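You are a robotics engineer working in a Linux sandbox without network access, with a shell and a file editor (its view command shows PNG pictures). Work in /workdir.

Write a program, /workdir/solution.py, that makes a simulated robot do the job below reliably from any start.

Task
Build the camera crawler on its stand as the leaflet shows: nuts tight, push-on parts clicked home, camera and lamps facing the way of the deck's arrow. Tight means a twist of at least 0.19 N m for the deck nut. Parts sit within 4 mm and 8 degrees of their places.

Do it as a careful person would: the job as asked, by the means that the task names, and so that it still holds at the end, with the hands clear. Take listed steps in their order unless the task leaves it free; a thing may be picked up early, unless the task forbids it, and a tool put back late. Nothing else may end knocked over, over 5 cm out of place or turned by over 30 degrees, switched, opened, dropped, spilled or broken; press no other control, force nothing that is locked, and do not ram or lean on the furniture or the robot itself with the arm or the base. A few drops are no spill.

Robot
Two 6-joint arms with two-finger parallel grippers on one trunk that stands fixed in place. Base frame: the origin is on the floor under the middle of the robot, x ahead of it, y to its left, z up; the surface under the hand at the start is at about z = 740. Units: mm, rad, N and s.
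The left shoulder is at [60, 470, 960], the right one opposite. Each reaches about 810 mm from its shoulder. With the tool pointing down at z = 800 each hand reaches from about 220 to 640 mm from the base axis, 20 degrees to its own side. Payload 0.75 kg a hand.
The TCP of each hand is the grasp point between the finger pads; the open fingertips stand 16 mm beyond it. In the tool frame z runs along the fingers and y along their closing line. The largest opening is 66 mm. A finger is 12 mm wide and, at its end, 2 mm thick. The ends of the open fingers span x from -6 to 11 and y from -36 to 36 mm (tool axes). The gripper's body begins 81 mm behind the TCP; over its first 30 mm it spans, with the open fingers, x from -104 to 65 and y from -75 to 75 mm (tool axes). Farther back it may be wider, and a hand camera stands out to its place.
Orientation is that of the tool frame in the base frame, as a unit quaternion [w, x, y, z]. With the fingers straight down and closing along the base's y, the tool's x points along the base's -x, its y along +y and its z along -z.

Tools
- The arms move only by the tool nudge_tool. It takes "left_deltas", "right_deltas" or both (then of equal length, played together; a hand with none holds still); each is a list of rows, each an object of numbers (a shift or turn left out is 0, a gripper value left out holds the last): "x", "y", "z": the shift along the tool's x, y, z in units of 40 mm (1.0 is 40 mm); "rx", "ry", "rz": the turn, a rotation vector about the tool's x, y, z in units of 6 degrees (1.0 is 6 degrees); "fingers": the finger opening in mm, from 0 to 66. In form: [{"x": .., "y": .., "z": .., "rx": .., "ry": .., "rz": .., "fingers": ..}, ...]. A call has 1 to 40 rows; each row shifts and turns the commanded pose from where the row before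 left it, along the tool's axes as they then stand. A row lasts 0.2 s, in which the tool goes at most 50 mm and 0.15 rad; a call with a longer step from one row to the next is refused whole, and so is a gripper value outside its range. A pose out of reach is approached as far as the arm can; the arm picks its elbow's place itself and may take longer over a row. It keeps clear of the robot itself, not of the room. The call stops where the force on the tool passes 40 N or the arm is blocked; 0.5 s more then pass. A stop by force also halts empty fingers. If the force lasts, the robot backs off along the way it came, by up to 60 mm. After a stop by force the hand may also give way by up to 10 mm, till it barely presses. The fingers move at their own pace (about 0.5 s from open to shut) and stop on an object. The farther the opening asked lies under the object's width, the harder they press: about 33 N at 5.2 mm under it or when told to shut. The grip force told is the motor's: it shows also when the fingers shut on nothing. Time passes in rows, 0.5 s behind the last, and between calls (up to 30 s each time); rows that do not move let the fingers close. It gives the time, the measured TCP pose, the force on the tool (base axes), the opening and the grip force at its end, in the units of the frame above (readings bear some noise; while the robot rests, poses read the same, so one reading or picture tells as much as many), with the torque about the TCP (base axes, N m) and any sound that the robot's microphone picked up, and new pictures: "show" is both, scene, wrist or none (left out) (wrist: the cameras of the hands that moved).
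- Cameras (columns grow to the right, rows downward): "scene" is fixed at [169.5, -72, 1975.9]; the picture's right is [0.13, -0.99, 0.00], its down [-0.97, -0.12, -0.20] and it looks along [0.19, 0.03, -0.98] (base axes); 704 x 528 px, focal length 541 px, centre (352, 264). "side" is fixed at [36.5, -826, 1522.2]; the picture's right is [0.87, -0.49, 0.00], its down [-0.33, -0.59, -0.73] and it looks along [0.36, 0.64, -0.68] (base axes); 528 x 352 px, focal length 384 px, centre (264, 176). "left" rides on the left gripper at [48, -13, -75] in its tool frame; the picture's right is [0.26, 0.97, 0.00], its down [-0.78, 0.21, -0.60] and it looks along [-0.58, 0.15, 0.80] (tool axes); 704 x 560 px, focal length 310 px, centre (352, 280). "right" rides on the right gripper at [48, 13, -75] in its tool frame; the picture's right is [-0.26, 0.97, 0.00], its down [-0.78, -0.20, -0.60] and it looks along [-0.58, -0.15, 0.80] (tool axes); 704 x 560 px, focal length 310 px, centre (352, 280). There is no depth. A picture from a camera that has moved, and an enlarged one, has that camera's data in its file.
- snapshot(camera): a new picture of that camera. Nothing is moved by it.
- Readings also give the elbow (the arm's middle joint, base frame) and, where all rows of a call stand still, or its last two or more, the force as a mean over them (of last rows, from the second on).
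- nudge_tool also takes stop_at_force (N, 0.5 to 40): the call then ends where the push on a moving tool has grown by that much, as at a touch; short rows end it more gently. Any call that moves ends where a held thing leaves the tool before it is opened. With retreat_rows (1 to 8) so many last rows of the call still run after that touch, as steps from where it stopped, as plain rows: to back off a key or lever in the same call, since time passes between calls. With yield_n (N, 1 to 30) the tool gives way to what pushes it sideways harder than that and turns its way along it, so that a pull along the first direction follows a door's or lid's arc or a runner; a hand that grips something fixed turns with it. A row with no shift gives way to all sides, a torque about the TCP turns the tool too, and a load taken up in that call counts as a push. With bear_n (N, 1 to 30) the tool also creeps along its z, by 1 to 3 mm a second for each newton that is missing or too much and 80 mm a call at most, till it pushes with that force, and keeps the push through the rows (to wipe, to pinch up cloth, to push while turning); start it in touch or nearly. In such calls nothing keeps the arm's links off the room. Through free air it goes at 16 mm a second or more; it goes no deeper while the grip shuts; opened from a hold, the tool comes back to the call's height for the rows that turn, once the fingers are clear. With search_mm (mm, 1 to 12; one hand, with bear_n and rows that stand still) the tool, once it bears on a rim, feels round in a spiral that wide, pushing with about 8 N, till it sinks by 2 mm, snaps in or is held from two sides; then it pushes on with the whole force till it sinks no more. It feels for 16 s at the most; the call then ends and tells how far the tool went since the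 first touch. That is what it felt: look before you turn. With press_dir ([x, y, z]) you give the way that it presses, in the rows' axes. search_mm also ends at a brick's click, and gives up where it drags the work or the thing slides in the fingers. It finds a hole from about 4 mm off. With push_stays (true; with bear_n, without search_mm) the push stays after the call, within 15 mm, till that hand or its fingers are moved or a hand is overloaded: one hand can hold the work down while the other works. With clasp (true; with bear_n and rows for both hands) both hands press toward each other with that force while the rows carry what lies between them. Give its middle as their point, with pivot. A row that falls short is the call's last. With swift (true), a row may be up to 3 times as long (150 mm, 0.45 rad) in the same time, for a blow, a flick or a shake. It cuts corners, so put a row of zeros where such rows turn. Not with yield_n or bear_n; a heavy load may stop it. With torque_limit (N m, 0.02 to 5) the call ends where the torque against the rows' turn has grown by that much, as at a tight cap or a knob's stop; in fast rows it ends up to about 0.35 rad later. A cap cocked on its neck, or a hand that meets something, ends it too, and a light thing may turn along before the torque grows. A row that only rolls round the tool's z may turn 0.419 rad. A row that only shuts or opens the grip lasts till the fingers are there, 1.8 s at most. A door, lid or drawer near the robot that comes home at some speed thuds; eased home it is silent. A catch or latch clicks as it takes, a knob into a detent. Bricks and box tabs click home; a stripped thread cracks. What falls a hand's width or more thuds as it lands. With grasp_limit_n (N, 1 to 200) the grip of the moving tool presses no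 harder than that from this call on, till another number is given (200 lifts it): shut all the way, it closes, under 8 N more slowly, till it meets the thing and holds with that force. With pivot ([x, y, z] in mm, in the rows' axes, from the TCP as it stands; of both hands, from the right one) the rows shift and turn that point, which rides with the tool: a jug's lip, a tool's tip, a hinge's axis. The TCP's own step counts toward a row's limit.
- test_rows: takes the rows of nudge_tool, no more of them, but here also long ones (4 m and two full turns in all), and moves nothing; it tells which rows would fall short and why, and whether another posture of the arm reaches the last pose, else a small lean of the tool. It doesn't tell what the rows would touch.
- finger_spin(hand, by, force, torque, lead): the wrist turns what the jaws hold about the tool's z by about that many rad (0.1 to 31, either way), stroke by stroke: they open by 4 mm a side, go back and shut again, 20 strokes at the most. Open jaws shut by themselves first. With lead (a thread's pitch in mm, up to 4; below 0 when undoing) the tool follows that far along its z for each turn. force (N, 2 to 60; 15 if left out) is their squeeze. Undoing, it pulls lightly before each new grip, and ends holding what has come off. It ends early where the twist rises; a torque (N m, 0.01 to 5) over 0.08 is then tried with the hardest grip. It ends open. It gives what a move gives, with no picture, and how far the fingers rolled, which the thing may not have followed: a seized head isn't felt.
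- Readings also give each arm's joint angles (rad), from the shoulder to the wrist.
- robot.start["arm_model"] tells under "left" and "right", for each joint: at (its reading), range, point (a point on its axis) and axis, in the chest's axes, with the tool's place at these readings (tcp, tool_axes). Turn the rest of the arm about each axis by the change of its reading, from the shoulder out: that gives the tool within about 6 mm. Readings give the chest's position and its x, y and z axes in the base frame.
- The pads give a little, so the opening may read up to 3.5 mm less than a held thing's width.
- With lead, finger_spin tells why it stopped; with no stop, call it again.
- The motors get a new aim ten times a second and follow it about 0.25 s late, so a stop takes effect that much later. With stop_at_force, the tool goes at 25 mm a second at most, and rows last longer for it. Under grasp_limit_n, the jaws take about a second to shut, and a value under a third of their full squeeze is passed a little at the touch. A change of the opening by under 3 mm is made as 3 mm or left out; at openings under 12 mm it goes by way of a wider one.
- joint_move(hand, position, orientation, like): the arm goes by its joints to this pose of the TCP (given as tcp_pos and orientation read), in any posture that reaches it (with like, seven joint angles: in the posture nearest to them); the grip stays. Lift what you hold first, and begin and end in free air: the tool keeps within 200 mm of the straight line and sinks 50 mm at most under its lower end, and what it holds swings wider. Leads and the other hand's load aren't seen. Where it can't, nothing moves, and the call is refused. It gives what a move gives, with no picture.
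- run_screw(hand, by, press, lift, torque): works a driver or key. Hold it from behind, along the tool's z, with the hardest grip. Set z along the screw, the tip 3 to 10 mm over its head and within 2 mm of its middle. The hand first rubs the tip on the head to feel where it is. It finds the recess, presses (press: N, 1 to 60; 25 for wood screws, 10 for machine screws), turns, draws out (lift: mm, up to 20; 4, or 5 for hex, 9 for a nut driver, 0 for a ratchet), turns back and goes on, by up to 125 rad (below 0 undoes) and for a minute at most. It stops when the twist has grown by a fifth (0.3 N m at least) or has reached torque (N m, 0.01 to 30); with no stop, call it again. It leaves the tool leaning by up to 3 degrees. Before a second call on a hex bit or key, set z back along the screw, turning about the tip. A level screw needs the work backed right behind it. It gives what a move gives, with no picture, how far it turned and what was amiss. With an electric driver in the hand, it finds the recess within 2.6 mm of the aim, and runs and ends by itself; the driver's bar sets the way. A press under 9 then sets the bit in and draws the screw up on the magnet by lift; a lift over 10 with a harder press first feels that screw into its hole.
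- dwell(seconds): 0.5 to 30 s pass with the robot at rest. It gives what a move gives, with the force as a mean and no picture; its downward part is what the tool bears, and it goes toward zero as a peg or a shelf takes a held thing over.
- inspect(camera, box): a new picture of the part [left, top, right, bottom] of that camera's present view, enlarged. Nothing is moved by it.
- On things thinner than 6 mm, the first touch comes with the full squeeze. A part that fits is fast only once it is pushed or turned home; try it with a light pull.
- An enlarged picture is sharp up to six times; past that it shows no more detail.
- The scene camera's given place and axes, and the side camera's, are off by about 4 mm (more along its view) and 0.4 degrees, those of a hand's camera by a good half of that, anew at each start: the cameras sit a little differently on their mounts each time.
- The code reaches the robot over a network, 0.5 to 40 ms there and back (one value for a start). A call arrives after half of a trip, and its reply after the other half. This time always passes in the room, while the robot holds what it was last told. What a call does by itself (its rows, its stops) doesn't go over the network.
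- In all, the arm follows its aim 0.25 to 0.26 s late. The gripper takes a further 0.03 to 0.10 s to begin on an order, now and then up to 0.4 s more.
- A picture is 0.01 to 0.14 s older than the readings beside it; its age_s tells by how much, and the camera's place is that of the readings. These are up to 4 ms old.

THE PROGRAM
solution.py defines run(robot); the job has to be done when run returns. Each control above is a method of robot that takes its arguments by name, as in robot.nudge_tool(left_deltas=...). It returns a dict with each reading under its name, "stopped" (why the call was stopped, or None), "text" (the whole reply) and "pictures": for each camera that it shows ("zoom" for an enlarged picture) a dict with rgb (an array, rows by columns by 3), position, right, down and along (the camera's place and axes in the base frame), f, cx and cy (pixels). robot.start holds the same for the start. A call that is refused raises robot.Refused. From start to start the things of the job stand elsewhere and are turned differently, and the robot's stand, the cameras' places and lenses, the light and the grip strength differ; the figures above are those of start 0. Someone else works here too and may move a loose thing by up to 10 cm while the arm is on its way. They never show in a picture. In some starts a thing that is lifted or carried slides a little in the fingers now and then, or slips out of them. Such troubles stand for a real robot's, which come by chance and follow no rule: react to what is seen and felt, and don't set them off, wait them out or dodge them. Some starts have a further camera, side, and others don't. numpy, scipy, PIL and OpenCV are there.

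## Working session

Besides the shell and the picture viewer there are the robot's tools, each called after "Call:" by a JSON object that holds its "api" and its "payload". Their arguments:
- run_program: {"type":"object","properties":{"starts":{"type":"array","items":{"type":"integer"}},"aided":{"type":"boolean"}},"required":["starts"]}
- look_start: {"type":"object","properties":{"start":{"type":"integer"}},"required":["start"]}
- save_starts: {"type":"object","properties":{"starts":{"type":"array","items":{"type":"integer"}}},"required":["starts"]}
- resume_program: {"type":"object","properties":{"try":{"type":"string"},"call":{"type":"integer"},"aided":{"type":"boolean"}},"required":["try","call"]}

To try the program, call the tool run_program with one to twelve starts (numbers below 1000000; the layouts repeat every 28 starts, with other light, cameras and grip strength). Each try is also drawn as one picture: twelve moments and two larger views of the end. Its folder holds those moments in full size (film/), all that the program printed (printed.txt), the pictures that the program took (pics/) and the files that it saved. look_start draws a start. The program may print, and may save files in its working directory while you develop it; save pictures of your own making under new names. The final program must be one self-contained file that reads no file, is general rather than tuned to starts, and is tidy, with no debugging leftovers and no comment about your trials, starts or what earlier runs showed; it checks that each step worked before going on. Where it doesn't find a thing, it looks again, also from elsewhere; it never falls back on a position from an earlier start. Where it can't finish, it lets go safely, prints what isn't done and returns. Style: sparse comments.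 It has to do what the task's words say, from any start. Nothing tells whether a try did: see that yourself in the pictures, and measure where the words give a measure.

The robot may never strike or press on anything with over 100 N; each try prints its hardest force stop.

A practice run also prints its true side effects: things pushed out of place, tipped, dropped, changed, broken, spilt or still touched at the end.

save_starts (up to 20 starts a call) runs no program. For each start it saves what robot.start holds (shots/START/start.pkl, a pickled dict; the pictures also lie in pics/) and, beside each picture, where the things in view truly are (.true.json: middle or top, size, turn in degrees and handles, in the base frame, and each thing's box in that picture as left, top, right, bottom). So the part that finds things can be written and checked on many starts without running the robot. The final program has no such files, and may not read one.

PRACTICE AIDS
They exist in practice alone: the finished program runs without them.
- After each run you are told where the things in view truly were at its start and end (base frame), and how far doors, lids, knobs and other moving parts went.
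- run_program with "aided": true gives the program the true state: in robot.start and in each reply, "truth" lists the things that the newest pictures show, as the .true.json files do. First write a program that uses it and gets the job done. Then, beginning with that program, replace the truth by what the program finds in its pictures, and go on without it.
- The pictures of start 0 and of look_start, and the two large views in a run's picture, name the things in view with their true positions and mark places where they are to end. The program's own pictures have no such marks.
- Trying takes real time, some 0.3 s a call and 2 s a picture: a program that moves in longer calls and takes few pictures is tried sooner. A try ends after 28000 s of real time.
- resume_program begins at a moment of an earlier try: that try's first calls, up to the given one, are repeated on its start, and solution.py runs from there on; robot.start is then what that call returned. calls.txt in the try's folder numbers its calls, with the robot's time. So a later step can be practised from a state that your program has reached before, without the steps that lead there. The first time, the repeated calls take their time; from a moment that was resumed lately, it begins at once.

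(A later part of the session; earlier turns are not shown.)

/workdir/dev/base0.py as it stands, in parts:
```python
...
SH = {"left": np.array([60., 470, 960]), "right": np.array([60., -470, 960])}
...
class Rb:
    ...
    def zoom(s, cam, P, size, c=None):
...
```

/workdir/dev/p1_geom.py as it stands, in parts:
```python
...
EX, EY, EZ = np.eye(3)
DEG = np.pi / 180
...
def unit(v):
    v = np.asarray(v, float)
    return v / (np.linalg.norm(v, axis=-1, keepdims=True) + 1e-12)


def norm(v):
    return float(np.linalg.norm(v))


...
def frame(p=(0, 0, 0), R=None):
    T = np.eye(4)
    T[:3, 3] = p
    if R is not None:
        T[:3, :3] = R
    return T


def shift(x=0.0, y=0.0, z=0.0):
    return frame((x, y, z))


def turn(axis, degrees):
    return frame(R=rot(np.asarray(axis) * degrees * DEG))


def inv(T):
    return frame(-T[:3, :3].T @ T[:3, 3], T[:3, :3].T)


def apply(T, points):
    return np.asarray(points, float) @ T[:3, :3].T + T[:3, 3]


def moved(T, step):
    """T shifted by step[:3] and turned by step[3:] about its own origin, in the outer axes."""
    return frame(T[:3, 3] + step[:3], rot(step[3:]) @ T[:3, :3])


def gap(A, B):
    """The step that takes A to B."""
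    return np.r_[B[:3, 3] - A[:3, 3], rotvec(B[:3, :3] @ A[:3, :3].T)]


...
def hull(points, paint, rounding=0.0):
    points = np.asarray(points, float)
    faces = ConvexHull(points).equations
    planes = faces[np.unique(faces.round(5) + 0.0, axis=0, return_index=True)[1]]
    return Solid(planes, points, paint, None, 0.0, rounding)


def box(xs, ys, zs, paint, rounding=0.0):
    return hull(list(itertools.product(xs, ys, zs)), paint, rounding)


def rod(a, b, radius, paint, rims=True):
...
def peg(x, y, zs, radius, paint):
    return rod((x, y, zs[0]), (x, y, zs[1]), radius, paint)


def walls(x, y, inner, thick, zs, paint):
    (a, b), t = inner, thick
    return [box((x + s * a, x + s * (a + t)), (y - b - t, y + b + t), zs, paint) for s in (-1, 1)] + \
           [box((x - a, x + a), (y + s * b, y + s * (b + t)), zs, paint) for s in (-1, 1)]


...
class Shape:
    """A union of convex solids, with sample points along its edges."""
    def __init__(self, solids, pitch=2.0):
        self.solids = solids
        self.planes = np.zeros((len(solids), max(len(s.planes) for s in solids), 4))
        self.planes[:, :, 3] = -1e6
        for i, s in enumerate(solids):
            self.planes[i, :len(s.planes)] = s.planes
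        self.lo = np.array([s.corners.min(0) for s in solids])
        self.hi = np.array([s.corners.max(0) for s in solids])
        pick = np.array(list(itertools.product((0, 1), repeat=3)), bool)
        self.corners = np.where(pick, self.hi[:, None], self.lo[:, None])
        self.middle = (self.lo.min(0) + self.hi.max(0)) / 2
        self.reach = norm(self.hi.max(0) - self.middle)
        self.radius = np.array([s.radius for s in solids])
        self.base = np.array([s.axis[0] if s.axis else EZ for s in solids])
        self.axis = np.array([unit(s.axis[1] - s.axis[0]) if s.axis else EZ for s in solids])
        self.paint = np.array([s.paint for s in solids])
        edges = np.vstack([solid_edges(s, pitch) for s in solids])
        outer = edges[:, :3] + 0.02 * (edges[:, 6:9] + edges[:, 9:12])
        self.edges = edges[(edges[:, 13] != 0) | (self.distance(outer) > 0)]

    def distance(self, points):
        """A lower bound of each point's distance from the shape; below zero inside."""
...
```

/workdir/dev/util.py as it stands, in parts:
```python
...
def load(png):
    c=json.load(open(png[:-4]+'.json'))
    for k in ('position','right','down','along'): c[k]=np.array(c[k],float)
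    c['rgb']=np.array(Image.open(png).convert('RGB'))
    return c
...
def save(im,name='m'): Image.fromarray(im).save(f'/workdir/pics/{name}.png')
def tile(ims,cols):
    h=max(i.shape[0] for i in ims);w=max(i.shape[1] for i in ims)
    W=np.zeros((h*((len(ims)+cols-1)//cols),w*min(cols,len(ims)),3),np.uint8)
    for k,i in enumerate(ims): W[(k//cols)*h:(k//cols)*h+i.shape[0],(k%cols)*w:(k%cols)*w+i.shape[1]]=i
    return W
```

View /workdir/pics/m.png

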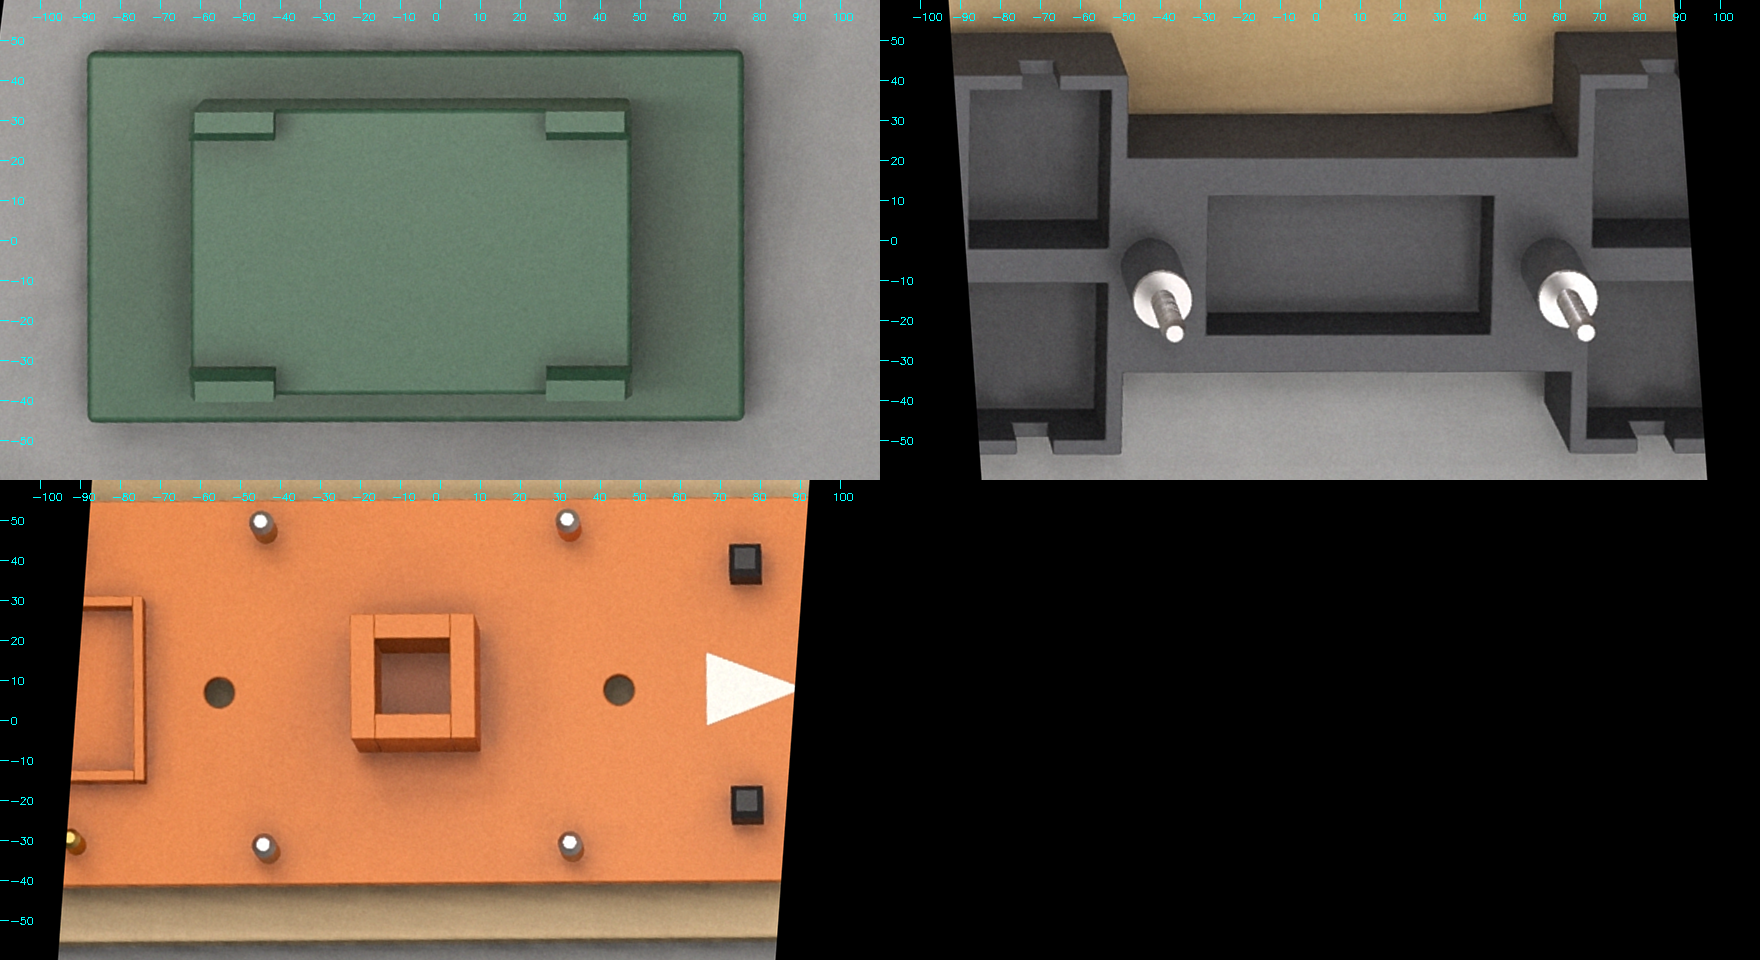

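```bash
cd /workdir; cat > dev/p2_vision.py <<'EOF'


# ---------------------------------------------------------------- pictures

ORANGE, RED, YELLOW, GREEN, MOSS, BLUE, WOOD, SLATE, BLACK, WHITE, METAL, FINGER, ANY = range(13)
COLOURS = np.array([(215, 120, 60), (170, 45, 42), (205, 160, 35), (60, 135, 70), (70, 110, 88), (65, 100, 185),
                    (190, 165, 115), (72, 73, 80), (38, 38, 40), (215, 212, 205), (150, 150, 155), (25, 25, 25),
                    (140, 140, 140)], np.float32)
TOLERANCE = np.array([0.3, 0.36, 0.28, 0.26, 0.2, 0.3, 0.2, 0.22, 0.26, 0.2, 0.4, 0.3, 9], np.float32)
TINT = np.array([[0.707, -0.707, 0], [0.408, 0.408, -0.816]], np.float32).T


def tint(rgb):
    return rgb @ TINT / (rgb.mean(-1, keepdims=True) + 12)


TINTS = tint(COLOURS)


class View:
    """A picture with its camera; T is the camera's pose (x right, y down, z along)."""

    def __init__(self, rgb, f, cx, cy, T):
        self.rgb, self.f, self.centre, self.T = rgb, f, np.array([cx, cy]), T
        self.size = np.array(rgb.shape[1::-1])
        smooth = cv2.GaussianBlur(rgb.astype(np.float32), (0, 0), 0.7)
        self.maps = np.dstack([smooth, np.zeros(smooth.shape[:2], np.float32)])

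    @classmethod
    def of(cls, picture):
        u, _, vt = np.linalg.svd(np.array([picture[k] for k in ("right", "down", "along")], float).T)
        return cls(picture["rgb"], picture["f"], picture["cx"], picture["cy"], frame(picture["position"], u @ vt))

    def shrunk(self, k):
        if k < 1.25:
            return self
        rgb = cv2.resize(self.rgb, None, fx=1 / k, fy=1 / k, interpolation=cv2.INTER_AREA)
        return View(rgb, self.f / k, *(self.centre / k), self.T)

    def pixels(self, points):
        c = apply(inv(self.T), points)
        return self.centre + self.f * c[..., :2] / np.maximum(c[..., 2:], 1)

    def grain(self, point):
        """Millimetres a pixel at that point."""
        return max(apply(inv(self.T), point)[2], 20) / self.f

    def shows(self, point, margin=0):
        uv = self.pixels(point)
        return ((uv > margin) & (uv < self.size - margin)).all(-1)

    def on_level(self, uv, z):
        uv = np.asarray(uv, float)
        d = np.concatenate([(uv - self.centre) / self.f, np.ones_like(uv[..., :1])], -1) @ self.T[:3, :3].T
        return self.T[:3, 3] + d * (z - self.T[2, 3]) / d[..., 2:]

    def sample(self, uv):
        flat = (uv - 0.5).astype(np.float32).reshape(len(uv), -1, 2)
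        out = cv2.remap(self.maps, flat, None, cv2.INTER_LINEAR, borderMode=cv2.BORDER_REPLICATE)
        return out[..., :3].reshape(*uv.shape[:-1], 3)


def cast(things, eye, rays):
    """Depth, paint and normal of the nearest of (shape, pose) pairs along each ray of a camera at eye."""
    depth, paint, normal = np.full(len(rays), 1e4), np.full(len(rays), ANY), np.tile(eye[2, :3], (len(rays), 1))
    if len(rays):
        lo, hi, back = rays.min(0)[:2], rays.max(0)[:2], inv(eye)
        for shape, T in things:
            T = back @ T
            c = apply(T, shape.middle)
            if c[2] > 1.5 * shape.reach:
                uv = c[:2] / c[2]
                if norm(uv - np.clip(uv, lo, hi)) > shape.reach * (1 + norm(uv)) / (c[2] - shape.reach):
                    continue
            d, p, n = shape.cast(T, rays)
            k = d < depth
            depth[k], paint[k], normal[k] = d[k], p[k], n[k]
    return depth, paint, normal


Outline = namedtuple("Outline", "points across paints shades weight")


def outline(view, shape, T, others=(), most=900):
    """The shape's edge points that the view should show, with the paint and brightness on either side."""
    e, C = shape.edges, inv(view.T) @ T
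    sight = unit(inv(C)[:3, 3] - e[:, :3])
    side = unit(np.cross(e[:, 3:6], sight))
    n1, n2, rounding, radius = e[:, 6:9], e[:, 9:12], e[:, 12:13], e[:, 13:]
    front1, front2 = (n1 * sight).sum(1) > 0, (n2 * sight).sum(1) > 0
    tube = radius[:, 0] != 0
    out = np.where(tube[:, None], side * np.sign(radius), unit(n1 + n2))
    sharp = e[:, :3] + side * radius
    crest = np.where((front1 ^ front2)[:, None], side * np.sign((side * out).sum(1))[:, None], out)
    points = sharp + rounding * (crest - n1 - n2)
    c = apply(C, sharp + 0.06 * out)
    lean = np.abs((e[:, 3:6] * sight).sum(1))
    k = np.flatnonzero((tube | front1 | front2) & (c[:, 2] > 15) & (lean < 0.97) & view.shows(apply(T, points), 4))
    k = k[np.unique(np.linspace(0, len(k) - 1, min(len(k), 2 * most)).astype(int))] if len(k) else k
    things = [(shape, T), *others]
    k = k[cast(things, view.T, c[k] / c[k, 2:])[0] > c[k, 2] - 0.8]
    across = unit((side[k] @ C[:3, :3].T)[:, :2])
    rays, step = c[k] / c[k, 2:], np.c_[across, np.zeros(len(k))] * 1.3 / view.f
    depth, paints, normals = (a.reshape(2, len(k), *a.shape[1:]) for a in cast(things, view.T, np.r_[rays - step, rays + step]))
    crease = (normals[0] * normals[1]).sum(1) < 0.85
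    jump = np.abs(depth[0] - depth[1]) > 4 + 8 * c[k, 2] / view.f
    weight = np.where(paints[0] != paints[1], 1.0, np.where(crease, 0.6, 0.3 * jump))
    weight *= np.where(front1[k] & front2[k] & (rounding[k, 0] > 0), 0.4, 1) * (paints != FINGER).all(0)
    weight *= np.sqrt(1 - lean[k] ** 2)
    shades = COLOURS.mean(1)[paints] * (0.68 + 0.32 * normals @ view.T[2, :3])
    keep = weight > 0
    return Outline(points[k][keep], across[keep], paints.T[keep], shades.T[keep], weight[keep])


def likeness(line, a, b):
    """From 0 to 1: how much the colours a and b, on the two sides of each edge point, look like that edge."""
    la, lb = a.mean(-1), b.mean(-1)
    ta, tb = tint(a), tint(b)
    step = (lb - la) / (0.5 * (la + lb) + 20)
    contrast = np.sqrt(step ** 2 + 2 * ((tb - ta) ** 2).sum(-1))
    score = contrast ** 2 / (contrast ** 2 + 0.1 ** 2)

    def match(t, paint):
        return np.exp(-0.5 * (((t - TINTS[paint][:, None]) ** 2).sum(-1) / TOLERANCE[paint][:, None] ** 2) ** 2)

    pa, pb = line.paints.T
    for own, other, t in ((pa, pb, ta), (pb, pa, tb)):
        score *= 0.06 + 0.94 * match(t, own)
        score *= 1 - 0.85 * ((own != other) & (other <= BLUE))[:, None] * match(t, other) * (1 - match(t, own) * (own != ANY)[:, None])
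    expected = np.log(line.shades[:, 1] / line.shades[:, 0])
    shiny, vivid = (line.paints == METAL).any(1), (line.paints <= BLUE).any(1) & (pa != pb)
    sure = np.clip((np.abs(expected) - np.where(shiny | vivid, 0.8, 0.2)) * 3, 0, 0.9)
    return score * (1 - sure[:, None] * (step * np.sign(expected)[:, None] < 0)), contrast


def edge_choices(view, line, T, span):
    """For each edge point the three best edges across it: their offsets in pixels and their likeness."""
    uv = view.pixels(apply(T, line.points))
    t = np.arange(-span - 2, span + 3.0)
    along = line.across[:, ::-1] * (1, -1)
    at = uv[:, None] + t[:, None] * line.across[:, None]
    strip = sum(view.sample(at + s * along[:, None]) for s in (-1.2, 0, 1.2)) / 3
    slope = np.linalg.norm(strip[:, 2:] - strip[:, :-2], axis=2)
    left, mid, right = slope[:, :-2], slope[:, 1:-1], slope[:, 2:]
    score = likeness(line, strip[:, :-4], strip[:, 4:])[0] * ((mid >= left) & (mid > right))
    offset = t[2:-2] + np.clip(0.5 * (left - right) / np.minimum(left - 2 * mid + right, -1e-6), -0.5, 0.5)
    best = np.argsort(-score, axis=1)[:, :3]
    return (uv * line.across).sum(1)[:, None] + np.take_along_axis(offset, best, 1), np.take_along_axis(score, best, 1)


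def best_shift(view, line, T, span, spread=None):
    """The shift in pixels at which the outline fits best, and how well."""
    k = np.unique(np.linspace(0, len(line.weight) - 1, 160).astype(int))
    line = Outline(*(a[k] for a in line))
    steps = np.array([s for s in itertools.product(range(-span, span + 1), repeat=2) if norm(s) <= span + 0.5], float)
    at = view.pixels(apply(T, line.points))[:, None] + steps
    score = line.weight @ likeness(line, *(view.sample(at + s * line.across[:, None]) for s in (-1.1, 1.1)))[0]
    score /= line.weight.sum()
    best = np.argmax(score - (0.05 * (steps ** 2).sum(1) / spread ** 2 if spread else 0))
    return steps[best], float(score[best])


def spread(mm, degrees):
    """Information matrix of a pose known to so many mm and degrees (one value each, or one per axis)."""
    return np.diag(1 / np.r_[np.ones(3) * mm, np.ones(3) * degrees * DEG] ** 2)


Fit = namedtuple("Fit", "T score count info")


def fit(views, shape, T, prior, others=(), spans=(6, 3, 2), start=None):
    """Refine the pose by the shape's edges in the views; prior is the information that T itself carries."""
    guess, T = T, T if start is None else start
    score, count, info = 0.0, 0.0, prior
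    for span in spans:
        seen = []
        for view in views:
            line = outline(view, shape, T, others(view) if callable(others) else others)
            if len(line.weight) > 3:
                seen.append((view, line, *edge_choices(view, line, T, span)))
        if not seen:
            return Fit(T, 0.0, 0.0, prior)
        for width in np.geomspace(span * 0.7, max(span * 0.25, 0.6), 4):
            info, pull, hits, count = prior.copy(), prior @ gap(T, guess), 0.0, 0.0
            for view, line, places, scores in seen:
                world = apply(T, line.points)
                c = apply(inv(view.T), world)
                misses = places - (view.pixels(world) * line.across).sum(1)[:, None]
                odds = scores * np.exp(-0.5 * (misses / width) ** 2)
                pick = odds.argmax(1)[:, None]
                miss, w = np.take_along_axis(misses, pick, 1)[:, 0], odds.max(1) * line.weight
                g = np.c_[line.across, -(line.across * c[:, :2]).sum(1) / c[:, 2]] * view.f / c[:, 2:] @ view.T[:3, :3].T
                J = np.c_[g, np.cross(world - T[:3, 3], g)]
                trust = w / (1 + len(w) / 150) / (width ** 2 + (0.25 / view.grain(T[:3, 3])) ** 2)
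                info += J.T @ (J * trust[:, None])
                pull += J.T @ (miss * trust)
                slack = max(1.0, 0.5 / view.grain(T[:3, 3]))
                hits += line.weight @ (scores * np.exp(-0.5 * (misses / slack) ** 2)).max(1)
                count += line.weight.sum()
            T = moved(T, np.linalg.solve(info, pull))
            score = hits / count
    return Fit(T, float(score), float(count), info)
EOF
cat > dev/pm.py <<'EOF'
# parametric models for measuring
exec(open('/workdir/dev/p1_geom.py').read()); exec(open('/workdir/dev/p2_vision.py').read())
from types import SimpleNamespace as NS
S=(-1,1)
PAR=dict(
stand=dict(bx=85,by=48,bz=8,x=55,y=36,z=46,tx=35,ty=28,ty2=30.5,tz=52,top=56,r=1.5),
chassis=dict(wy=27,wx=56.5,top=24,px=36,py=18,pz=6,a=60.5,b=95.5,c=99.5,iy=4,oy=45.5,ey=49.5,fz=6,nx=5,nz=17,lx=125,ly=27,lz=6,gx=114,gy=15,gr=3,gz=18,sr=7.2,sz=41,br=2.5,bz=61,st=50),
deck=dict(x=100,y=48,t=4,hx=50,hr=3.7,si=9.7,so=15.7,sz=22,rx=38,ry=40.5,rr=3,rz=14,lx=82,ly=30,lh=4,lz=12,ax=86,ay=36,ar=2.5,az=14,t0=68,t1=96,ty=23,tw=2.5,tz=10,a0=72,a1=96,aw=9),
wheel=dict(x=17,y=20,z=17,R=37,t0=30,t1=52,hr=21,hy=52.5,lx=12,l0=-14,l1=8,ar=3,cr=4.5),
battery=dict(x=35,y=17.5,z=13.3,r=1.5),
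bumper=dict(x=11,y=45,z=20,hy=15,hr=3.6,r=1),
radio=dict(x=12,y=20,z=12,r=1.5),
camera=dict(p=9,z0=46,z1=82,x0=-24,x1=24,y=20,lr=12,lx=36,lz=64,r=3),
lamp=dict(s=8,z0=10,z1=34,x0=-13,x1=13,y=13,lr=9,lx=14.5,lz=22,r=2,h=4.4),
nut=dict(R=12.3,z0=11,z1=25,r=8,h=2.6),
antenna=dict(R=5,z0=20,r=3,z1=95),
bar=dict(x=38,r=6,R=7,fz=10,z=93,b=18),
)
def stand(p):
    out=[box((-p.bx,p.bx),(-p.by,p.by),(0,p.bz),MOSS,p.r),box((-p.x,p.x),(-p.y,p.y),(p.bz,p.z),MOSS)]
    for i in S:
        for j in S: out.append(hull([(i*x,j*y,z) for x in (p.tx,p.x) for y,z in ((p.ty,p.z),(p.ty,p.tz),(p.ty2,p.top),(p.y,p.top),(p.y,p.z))],MOSS))
    return out
def chassis(p):
    Z=(0,p.top); m=(p.a+p.b)/2
    out=[box((-p.px,p.px),(-p.py,p.py),(0,p.pz),SLATE)]
    for i in S:
        out+=[box((-p.px,p.px),(i*p.py,i*p.wy),Z,SLATE),box((i*p.px,i*p.wx),(-p.wy,p.wy),Z,SLATE),
          box((i*p.wx,i*p.a),(-p.ey,p.ey),Z,SLATE),box((i*p.b,i*p.c),(-p.ey,p.ey),Z,SLATE),box((i*p.a,i*p.b),(-p.iy,p.iy),Z,SLATE),
          box((i*p.a,i*p.b),(-p.ey,p.ey),(0,p.fz),SLATE),box((i*p.c,i*p.lx),(-p.ly,p.ly),(0,p.lz),SLATE),
          peg(i*p.st,0,(p.top,p.sz),p.sr,METAL),peg(i*p.st,0,(p.sz,p.bz),p.br,METAL)]
        for j in S:
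            Y=(j*p.oy,j*p.ey)
            out+=[box((i*p.a,i*(m-p.nx)),Y,Z,SLATE),box((i*p.b,i*(m+p.nx)),Y,Z,SLATE),box((i*(m-p.nx),i*(m+p.nx)),Y,(0,p.nz),SLATE),peg(i*p.gx,j*p.gy,(p.lz,p.gz),p.gr,METAL)]
    return out
def deck(p):
    out=[box((-p.x,p.x),(-p.y,p.y),(0,p.t),ORANGE),*walls(0,0,(p.si,p.si),p.so-p.si,(p.t,p.sz),ORANGE),
         *walls(-(p.t0+p.t1)/2,0,((p.t1-p.t0)/2-p.tw,p.ty-p.tw),p.tw,(p.t,p.tz),ORANGE),
         hull([(x,y,z) for x,y in ((p.a0,p.aw),(p.a0,-p.aw),(p.a1,0)) for z in (p.t-1,p.t+0.1)],WHITE)]
    for i in S:
        out+=[peg(i*p.hx,0,(p.t-.5,p.t+.05),p.hr,BLACK),peg(-p.ax,i*p.ay,(p.t,p.az),p.ar,METAL),box((p.lx-p.lh,p.lx+p.lh),(i*p.ly-p.lh,i*p.ly+p.lh),(p.t,p.lz),BLACK)]
        out+=[peg(i*p.rx,j*p.ry,(p.t,p.rz),p.rr,METAL) for j in S]
    return out
def wheel(p):
    return [box((-p.x,p.x),(-p.y,p.y),(-p.z,p.z),METAL),box((-p.lx,p.lx),(p.l0,p.l1),(p.z-1,p.z+.2),BLACK),rod((0,p.t0,0),(0,p.t1,0),p.R,BLACK),
            rod((0,p.t0-(p.hy-p.t1),0),(0,p.hy,0),p.hr,YELLOW),rod((0,p.y,0),(0,p.t0,0),p.ar,METAL)]
def battery(p): return [box((-p.x,p.x),(-p.y,p.y),(-p.z,p.z),BLUE,p.r)]
def radio(p): return [box((-p.x,p.x),(-p.y,p.y),(-p.z,p.z),GREEN,p.r)]
def bumper(p): return [box((-p.x,p.x),(-p.y,p.y),(0,p.z),RED,p.r)]+[peg(0,i*p.hy,(-.05,p.z+.05),p.hr,BLACK) for i in S]
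def camera(p): return [box((-p.p,p.p),(-p.p,p.p),(0,p.z0),BLACK),box((p.x0,p.x1),(-p.y,p.y),(p.z0,p.z1),WHITE,p.r),rod((p.x1,0,p.lz),(p.lx,0,p.lz),p.lr,BLACK)]
def lamp(p): return [*walls(0,0,(p.h,p.h),p.s-p.h,(0,p.z0),YELLOW),box((p.x0,p.x1),(-p.y,p.y),(p.z0,p.z1),YELLOW,p.r),rod((p.x1-1,0,p.lz),(p.lx,0,p.lz),p.lr,METAL)]
def nut(p): return [peg(0,0,(0,p.z0),p.r,METAL),peg(0,0,(p.z0,p.z1),p.R,METAL),peg(0,0,(p.z1-.5,p.z1+.05),p.h,BLACK)]
def antenna(p): return [peg(0,0,(0,p.z0),p.R,BLACK),peg(0,0,(p.z0,p.z1),p.r,BLACK)]
def bar(p):
    path=[(p.x,0,p.fz)]+[(p.x-p.b+p.b*np.cos(a),0,p.z-p.b+p.b*np.sin(a)) for a in np.linspace(0,np.pi/2,4)]
    path+= [(-x,y,z) for x,y,z in path[::-1]]
    return [peg(i*p.x,0,(0,p.fz),p.R,BLACK) for i in S]+[rod(a,b,p.r,METAL,False) for a,b in zip(path,path[1:])]
def make(n,par=None,pitch=2.0): return Shape(globals()[n](NS(**(par or PAR[n]))),pitch)
def draw(view,shape,T,others=(),k=2,pad=14,size=None,img=None):
    line=outline(view,shape,T,others,3000); uv=view.pixels(apply(T,line.points))
    if not len(uv): return np.zeros((10,10,3),np.uint8)
    lo=np.maximum(uv.min(0)-pad,0).astype(int); hi=np.minimum(uv.max(0)+pad,view.size).astype(int)
    if size: k=size/max(hi-lo)
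    im=cv2.resize(view.rgb[lo[1]:hi[1],lo[0]:hi[0]],None,fx=k,fy=k,interpolation=cv2.INTER_CUBIC)
    g=255*(np.arange(256)/255)**0.75; im=g.astype(np.uint8)[im]
    for p in (uv-lo)*k-0.5: cv2.circle(im,tuple((p*16).astype(int)),14,(255,0,255),-1,cv2.LINE_AA,4)
    return im
EOF
cat > dev/t1.py <<'EOF'
import sys,time; sys.path.insert(0,'dev')
from util import *; from pm import *
d='runs/007_start4/pics/'
ims=[]
for n,f,T in (('stand','003_zoom',shift(521,21,740)@turn(EZ,-90)@shift(-6,1)),('chassis','004_zoom',shift(502,465,747)@turn(EZ,170)@shift(8,-2)@turn(EX,6)),('deck','005_zoom',shift(555,243,758)@turn(EZ,-2)@shift(-5,7))):
    v=View.of(load(d+f+'.png')); sh=make(n); t=time.time()
    F=fit([v],sh,T,spread((10,10,2),5),spans=(10,6,3,2)); print(n,len(sh.edges),F.score,F.count,gap(T,F.T),time.time()-t)
    ims.append(draw(v,sh,F.T,size=660))
save(tile(ims,3))
EOF
python3 dev/t1.py
```

```text
stand 1086 0.2762859499204426 418.7178325357545 [ 1.95  1.87  1.05 -0.01 -0.07  0.  ] 0.042203426361083984
chassis 3610 0.5151214332023965 541.3632151173856 [ 1.26  1.72  0.84  0.02 -0.02 -0.  ] 0.0675821304321289
deck 1283 0.5197472902223819 436.9979925161591 [-0.49  0.31 -0.16 -0.01  0.01  0.01] 0.09015083312988281
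```

View /workdir/pics/m.png

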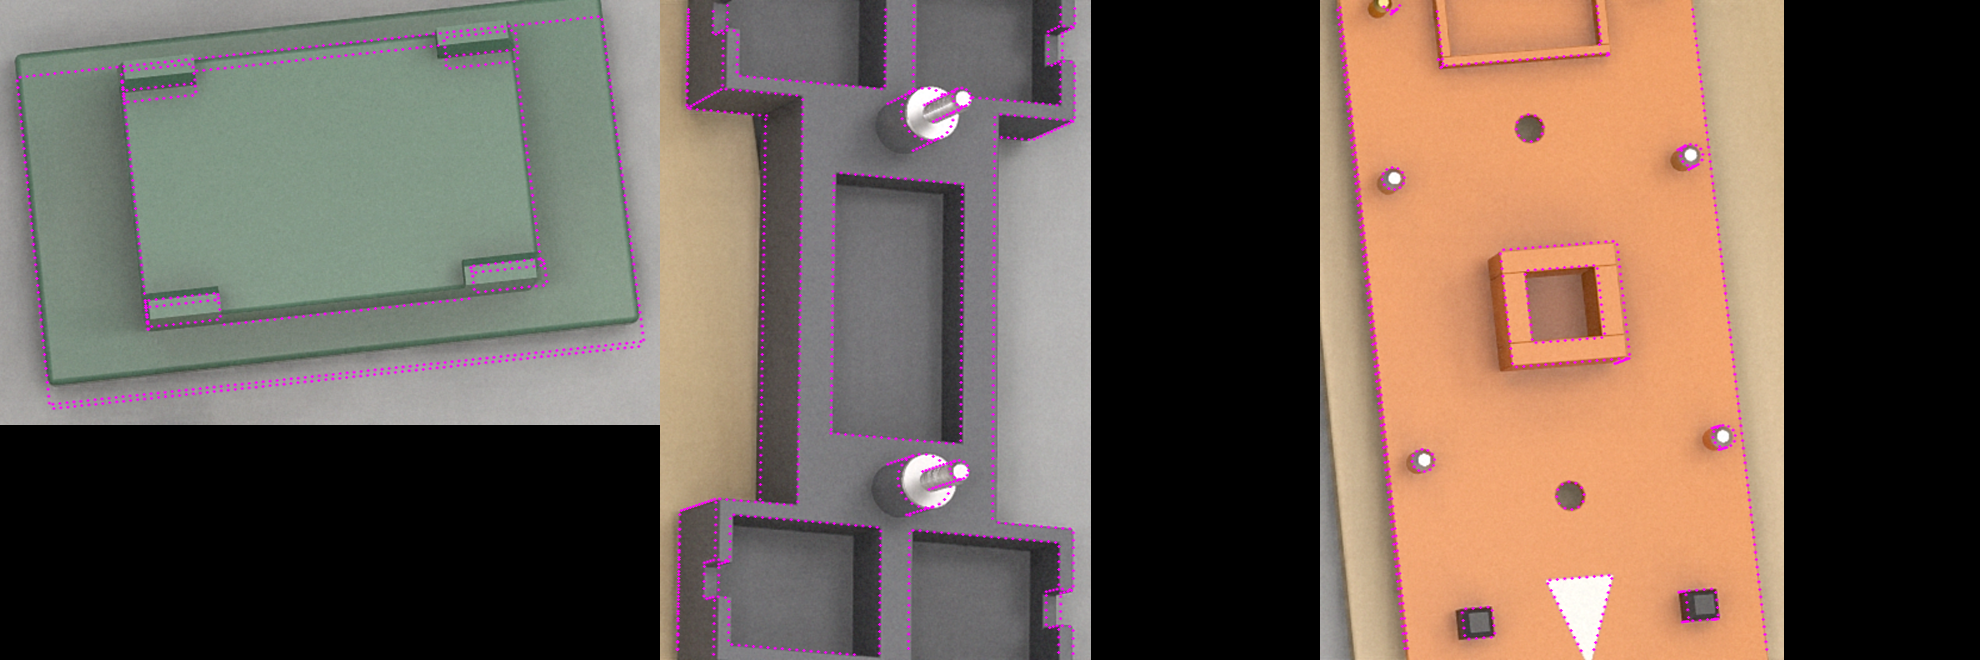

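```bash
cd /workdir; python3 - <<'EOF'
s=open('dev/p1_geom.py').read()
s=s.replace('''        outer = edges[:, :3] + 0.02 * (edges[:, 6:9] + edges[:, 9:12])
        self.edges = edges[(edges[:, 13] != 0) | (self.distance(outer) > 0)]
''','''        both, first, second = (self.distance(edges[:, :3] + 0.02 * (i * edges[:, 6:9] + j * edges[:, 9:12])) > 0
                               for i, j in ((1, 1), (1, -1), (-1, 1)))
        tube = edges[:, 13] != 0
        hollow = ~tube & ~both & (first ^ second)
        edges[hollow & first, 9:12] *= -1
        edges[hollow & second, 6:9] *= -1
        edges[hollow, 12] = 0
        self.edges = edges[tube | hollow | (both & first & second)]
''')
open('dev/p1_geom.py','w').write(s)
s=open('dev/p2_vision.py').read()
old=s[s.index('def outline('):s.index('    c = apply(C, sharp')]
new='''def crests(edges, eye):
    """Where the edge points appear from eye: round edges and tubes show their outermost line."""
    sight = unit(eye - edges[:, :3])
    side = unit(np.cross(edges[:, 3:6], sight))
    n1, n2, rounding, radius = edges[:, 6:9], edges[:, 9:12], edges[:, 12:13], edges[:, 13:]
    facing = 1 * ((n1 * sight).sum(1) > 0) + ((n2 * sight).sum(1) > 0)
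    facing[radius[:, 0] != 0] = 1
    out = np.where(radius != 0, side * np.sign(radius), unit(n1 + n2))
    sharp = edges[:, :3] + side * radius
    crest = np.where((facing == 1)[:, None], side * np.sign((side * out).sum(1))[:, None], out)
    return sharp + rounding * (crest - n1 - n2), sharp + 0.06 * out, side, facing, np.abs((edges[:, 3:6] * sight).sum(1))


def outline(view, shape, T, others=(), most=900):
    """The shape's edge points that the view should show, with the paint and brightness on either side."""
    C = inv(view.T) @ T
    points, outside, side, facing, lean = crests(shape.edges, inv(C)[:3, 3])
'''
s=s.replace(old,new)
s=s.replace('''    c = apply(C, sharp + 0.06 * out)
    lean = np.abs((e[:, 3:6] * sight).sum(1))
    k = np.flatnonzero((tube | front1 | front2) & (c''','''    c = apply(C, outside)
    k = np.flatnonzero((facing > 0) & (c''')
s=s.replace("front1[k] & front2[k] & (rounding[k, 0] > 0)","(facing[k] == 2) & (shape.edges[k, 12] > 0)")
s=s.replace('''def best_shift(view, line, T, span, spread=None):''','''def best_shift(view, line, T, span):''').replace('''np.argmax(score - (0.05 * (steps ** 2).sum(1) / spread ** 2 if spread else 0))''','''np.argmax(score * (1 - 0.15 * (steps ** 2).sum(1) / span ** 2))''')
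s+='''

def mosaic(whole, tiles):
    """One large view made of enlarged pictures from the same camera."""
    k = tiles[0].f / whole.f
    rgb = cv2.resize(whole.rgb, None, fx=k, fy=k, interpolation=cv2.INTER_LINEAR)
    for tile in tiles:
        a = tiles[0].f / tile.f
        M = np.c_[np.eye(2) * a, k * whole.centre - 0.5 - a * (tile.centre - 0.5)]
        where = cv2.warpAffine(np.full(tile.rgb.shape[:2], 255, np.uint8), M, rgb.shape[1::-1]) == 255
        part = cv2.warpAffine(tile.rgb, M, rgb.shape[1::-1], flags=cv2.INTER_CUBIC, borderMode=cv2.BORDER_REPLICATE)[where]
        rgb[where] = np.clip(part * (rgb[where].mean(0) / part.mean(0)), 0, 255)
    return View(rgb, whole.f * k, *(whole.centre * k), whole.T)
'''
open('dev/p2_vision.py','w').write(s)
s=open('dev/pm.py').read()
s=s.replace("box((i*p.a,i*p.b),(-p.ey,p.ey),(0,p.fz),SLATE),","")
s=s.replace("out+=[box((i*p.a,i*(m-p.nx)),Y,Z,SLATE),","out+=[box((i*p.a,i*p.b),(j*p.iy,j*p.oy),(0,p.fz),SLATE),box((i*p.a,i*(m-p.nx)),Y,Z,SLATE),")
s+='''
from scipy.spatial import cKDTree
def coarse(view,shape,T,mm,others=(),grain=None,turns=(0,)):
    g=view.grain(T[:3,3]); v=view.shrunk((grain or mm/10)/g); best=(-1,T)
    for a in turns:
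        T1=T@turn(EZ,a); line=outline(v,shape,T1,others)
        if len(line.weight)<8: continue
        s,sc=best_shift(v,line,T1,int(np.ceil(mm/v.grain(T[:3,3]))))
        if sc>best[0]: best=(sc,moved(T1,np.r_[v.T[:3,:2]@s*v.grain(T[:3,3]),0,0,0]))
    return best[1],v
def tune(n,obs,fixed=(),iters=4,sig=3.0,span=5):
    """obs: list of [view,T,prior,others]"""
    par=PAR[n]; keys=[k for k in par if k not in fixed]
    for it in range(iters):
        sh=make(n,par); dE=[]
        for k in keys:
            e2=make(n,{**par,k:par[k]+0.004}).edges
            j=cKDTree(e2).query(sh.edges)[1]; d=(e2[j]-sh.edges)/0.004; d[np.abs(d).max(1)>3]=0; dE.append(d)
        H=np.eye(len(keys))/sig**2; b=np.zeros(len(keys)); sc=[]
        for o in obs:
            v,T,prior,others=o
            F=fit([v],sh,T,prior,others,spans=(4,2)); T=o[1]=F.T; sc.append(F.score)
            line=outline(v,sh,T,others,2500); sp=max(2,int(round(span*(1-it/iters)*min(1.5,0.5/v.grain(T[:3,3]))))+1)
            places,scores=edge_choices(v,line,T,sp); eye=inv(T)[:3,:3]@v.T[:3,3]+inv(T)[:3,3]
            P0=crests(sh.edges,eye)[0]; idx=cKDTree(P0).query(line.points)[1]
            world=apply(T,line.points); c=apply(inv(v.T),world)
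            misses=places-(v.pixels(world)*line.across).sum(1)[:,None]; odds=scores*np.exp(-.5*(misses/(sp*.55))**2)
            miss=np.take_along_axis(misses,odds.argmax(1)[:,None],1)[:,0]; w=odds.max(1)*line.weight/3
            g=np.c_[line.across,-(line.across*c[:,:2]).sum(1)/c[:,2]]*v.f/c[:,2:]@v.T[:3,:3].T
            w=w/(1+(0.2/v.grain(T[:3,3]))**2)
            Jp=np.c_[g,np.cross(world-T[:3,3],g)]; gl=g@T[:3,:3]
            Js=np.stack([((crests(sh.edges[idx]+0.004*d[idx],eye)[0]-P0[idx])/0.004*gl).sum(1) for d in dE],1)
            A=Jp.T@(Jp*w[:,None])+prior; B=Js.T@(Jp*w[:,None]); K=B@np.linalg.inv(A)
            H+=Js.T@(Js*w[:,None])-K@B.T; b+=Js.T@(w*miss)-K@(Jp.T@(w*miss))
        d=np.linalg.solve(H,b)
        for k,x in zip(keys,d): par[k]=round(par[k]+float(np.clip(x*1.3,-2,2)),2)
    sd=np.sqrt(np.diag(np.linalg.inv(H)))
    print(n,len(obs),'score',np.round(np.percentile(sc,[0,50,100]),2),' '.join(f"{k}={par[k]}"+('?' if s>.3 else '') for k,s in zip(keys,sd)))
    json.dump(PAR,open('/workdir/dev/par.json','w'))
import json,os
if os.path.exists('/workdir/dev/par.json'):
    for n,p in json.load(open('/workdir/dev/par.json')).items():
        PAR[n].update({k:v for k,v in p.items() if k in PAR[n]})
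'''
open('dev/pm.py','w').write(s)
EOF
cat > dev/data.py <<'EOF'
from util import *; from pm import *
def scene(s):
    d=sorted(glob.glob(f'/workdir/runs/*_start{s}/truth.json'))[0][:-11]
    tiles=[View.of(load(f)) for f in sorted(glob.glob(d+'/pics/*zoom.png'))]
    return mosaic(View.of(load(d+'/pics/002_scene.png')),[t for t in tiles if abs(t.f/tiles[0].f-1)<.01]),json.load(open(d+'/truth.json'))
NAME={'work stand':'stand','crawler chassis':'chassis','crawler deck':'deck','drive wheel unit':'wheel','battery pack':'battery','crawler bumper':'bumper','radio receiver':'radio','mast camera':'camera','deck nut':'nut','roll bar':'bar'}
EOF
cat > dev/t2.py <<'EOF'
import sys,time,pickle; sys.path.insert(0,'dev')
from data import *
obs={n:[] for n in PAR}; SH={n:make(n) for n in PAR}
for s in range(14):
    v,truth=scene(s); off=np.zeros(3)
    truth.sort(key=lambda t:t['name']!='crawler deck')
    for t in truth:
        n=NAME[t['name']]; sh=SH[n]; Rs=[np.eye(4)]
        if n=='wheel':
            if t['tilt'] not in (0,26): continue
            Rs=[turn(EZ,180)@turn(EX,t['tilt'])]
        if n=='camera':
            if t['tilt']!=90: continue
            Rs=[turn(EX,90),turn(EX,-90)]
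        if n in('nut','bumper','radio','battery') and t['tilt']: continue
        best=None
        for R in Rs:
            T=shift(*(t['centre']+off))@turn(EZ,t['yaw'])@R@shift(*-sh.middle)
            T,vc=coarse(v,sh,T,20 if n=='deck' else 6,grain=1.5)
            T=moved(T,np.r_[(T[:3,3]-v.T[:3,3])*(t['centre'][2]-apply(T,sh.middle)[2])/(T[2,3]-v.T[2,3]),0,0,0])
            pr=spread((10,10,2),(6,6,3) if t['tilt'] and n in('deck','chassis') else (1,1,3))
            T1=fit([vc],sh,T,pr,spans=(4,3)).T
            F=fit([v],sh,T,pr,start=T1,spans=(4,3,2))
            if best is None or F.score>best.score: best=F
        if n=='deck': off=apply(best.T,sh.middle)-t['centre']; off[2]=0; print(s,off,end=' ')
        obs[n].append((s,best.T,best.score))
pickle.dump(obs,open('dev/obs_scene.pkl','wb'))
print()
for n in obs: print(n,np.round([o[2] for o in obs[n]],2)[:16])
v,_=scene(2); v2,_=scene(9)
save(tile([draw(w,SH[n],[o for o in obs[n] if o[0]==s][0][1],size=330) for s,w in ((2,v),(9,v2)) for n in obs if obs[n]],6))
EOF
python3 dev/t2.py
```

```text
0 [-6.81  8.54  0.  ] 1 [10.52  1.17  0.  ] 2 [-9.52  0.99  0.  ] 3 [-7.3  3.8  0. ] 4 [-5.33  8.11  0.  ] 5 [ 5.24 -6.33  0.  ] 6 [-7.6  -0.37  0.  ] 7 [-11.08   5.15   0.  ] 8 [ 4.12 -3.05  0.  ] 9 [-8.23 -1.19  0.  ] 10 [0.77 2.72 0.  ] 11 [-0.9   1.02  0.  ] 12 [ 4.84 -3.94  0.  ] 13 [3.05 0.05 0.  ] 
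stand [0.6  0.56 0.61 0.6  0.57 0.55 0.59 0.63 0.59 0.55 0.6  0.59 0.54 0.62]
chassis [0.6  0.65 0.65 0.64 0.59 0.57 0.61 0.64 0.61 0.62 0.61 0.62 0.66 0.59]
deck [0.51 0.56 0.54 0.54 0.51 0.53 0.51 0.6  0.52 0.43 0.31 0.56 0.59 0.58]
wheel [0.42 0.4  0.5  0.44 0.46 0.48 0.49 0.45 0.49 0.47 0.51 0.47 0.48 0.45 0.41 0.44]
battery [0.29 0.46 0.57 0.4  0.16 0.2  0.5  0.39 0.54 0.58 0.32 0.47 0.22]
bumper [0.62 0.78 0.78 0.79 0.71 0.7  0.68 0.64 0.77 0.78 0.81 0.64 0.65 0.68 0.76 0.73]
radio [0.65 0.45 0.52 0.73 0.43 0.52 0.47 0.71 0.68 0.5  0.58 0.55]
camera [0.71 0.69 0.62 0.66 0.64 0.54 0.58 0.64 0.57 0.64 0.63]
lamp []
nut [0.85 0.76 0.83 0.79 0.64 0.63 0.85 0.82 0.75 0.78 0.86 0.82 0.85 0.73 0.71 0.72]
antenna []
bar [0.48 0.48 0.46 0.43 0.44 0.4  0.49 0.48 0.4  0.42 0.37 0.36 0.44 0.35 0.51 0.44]
```

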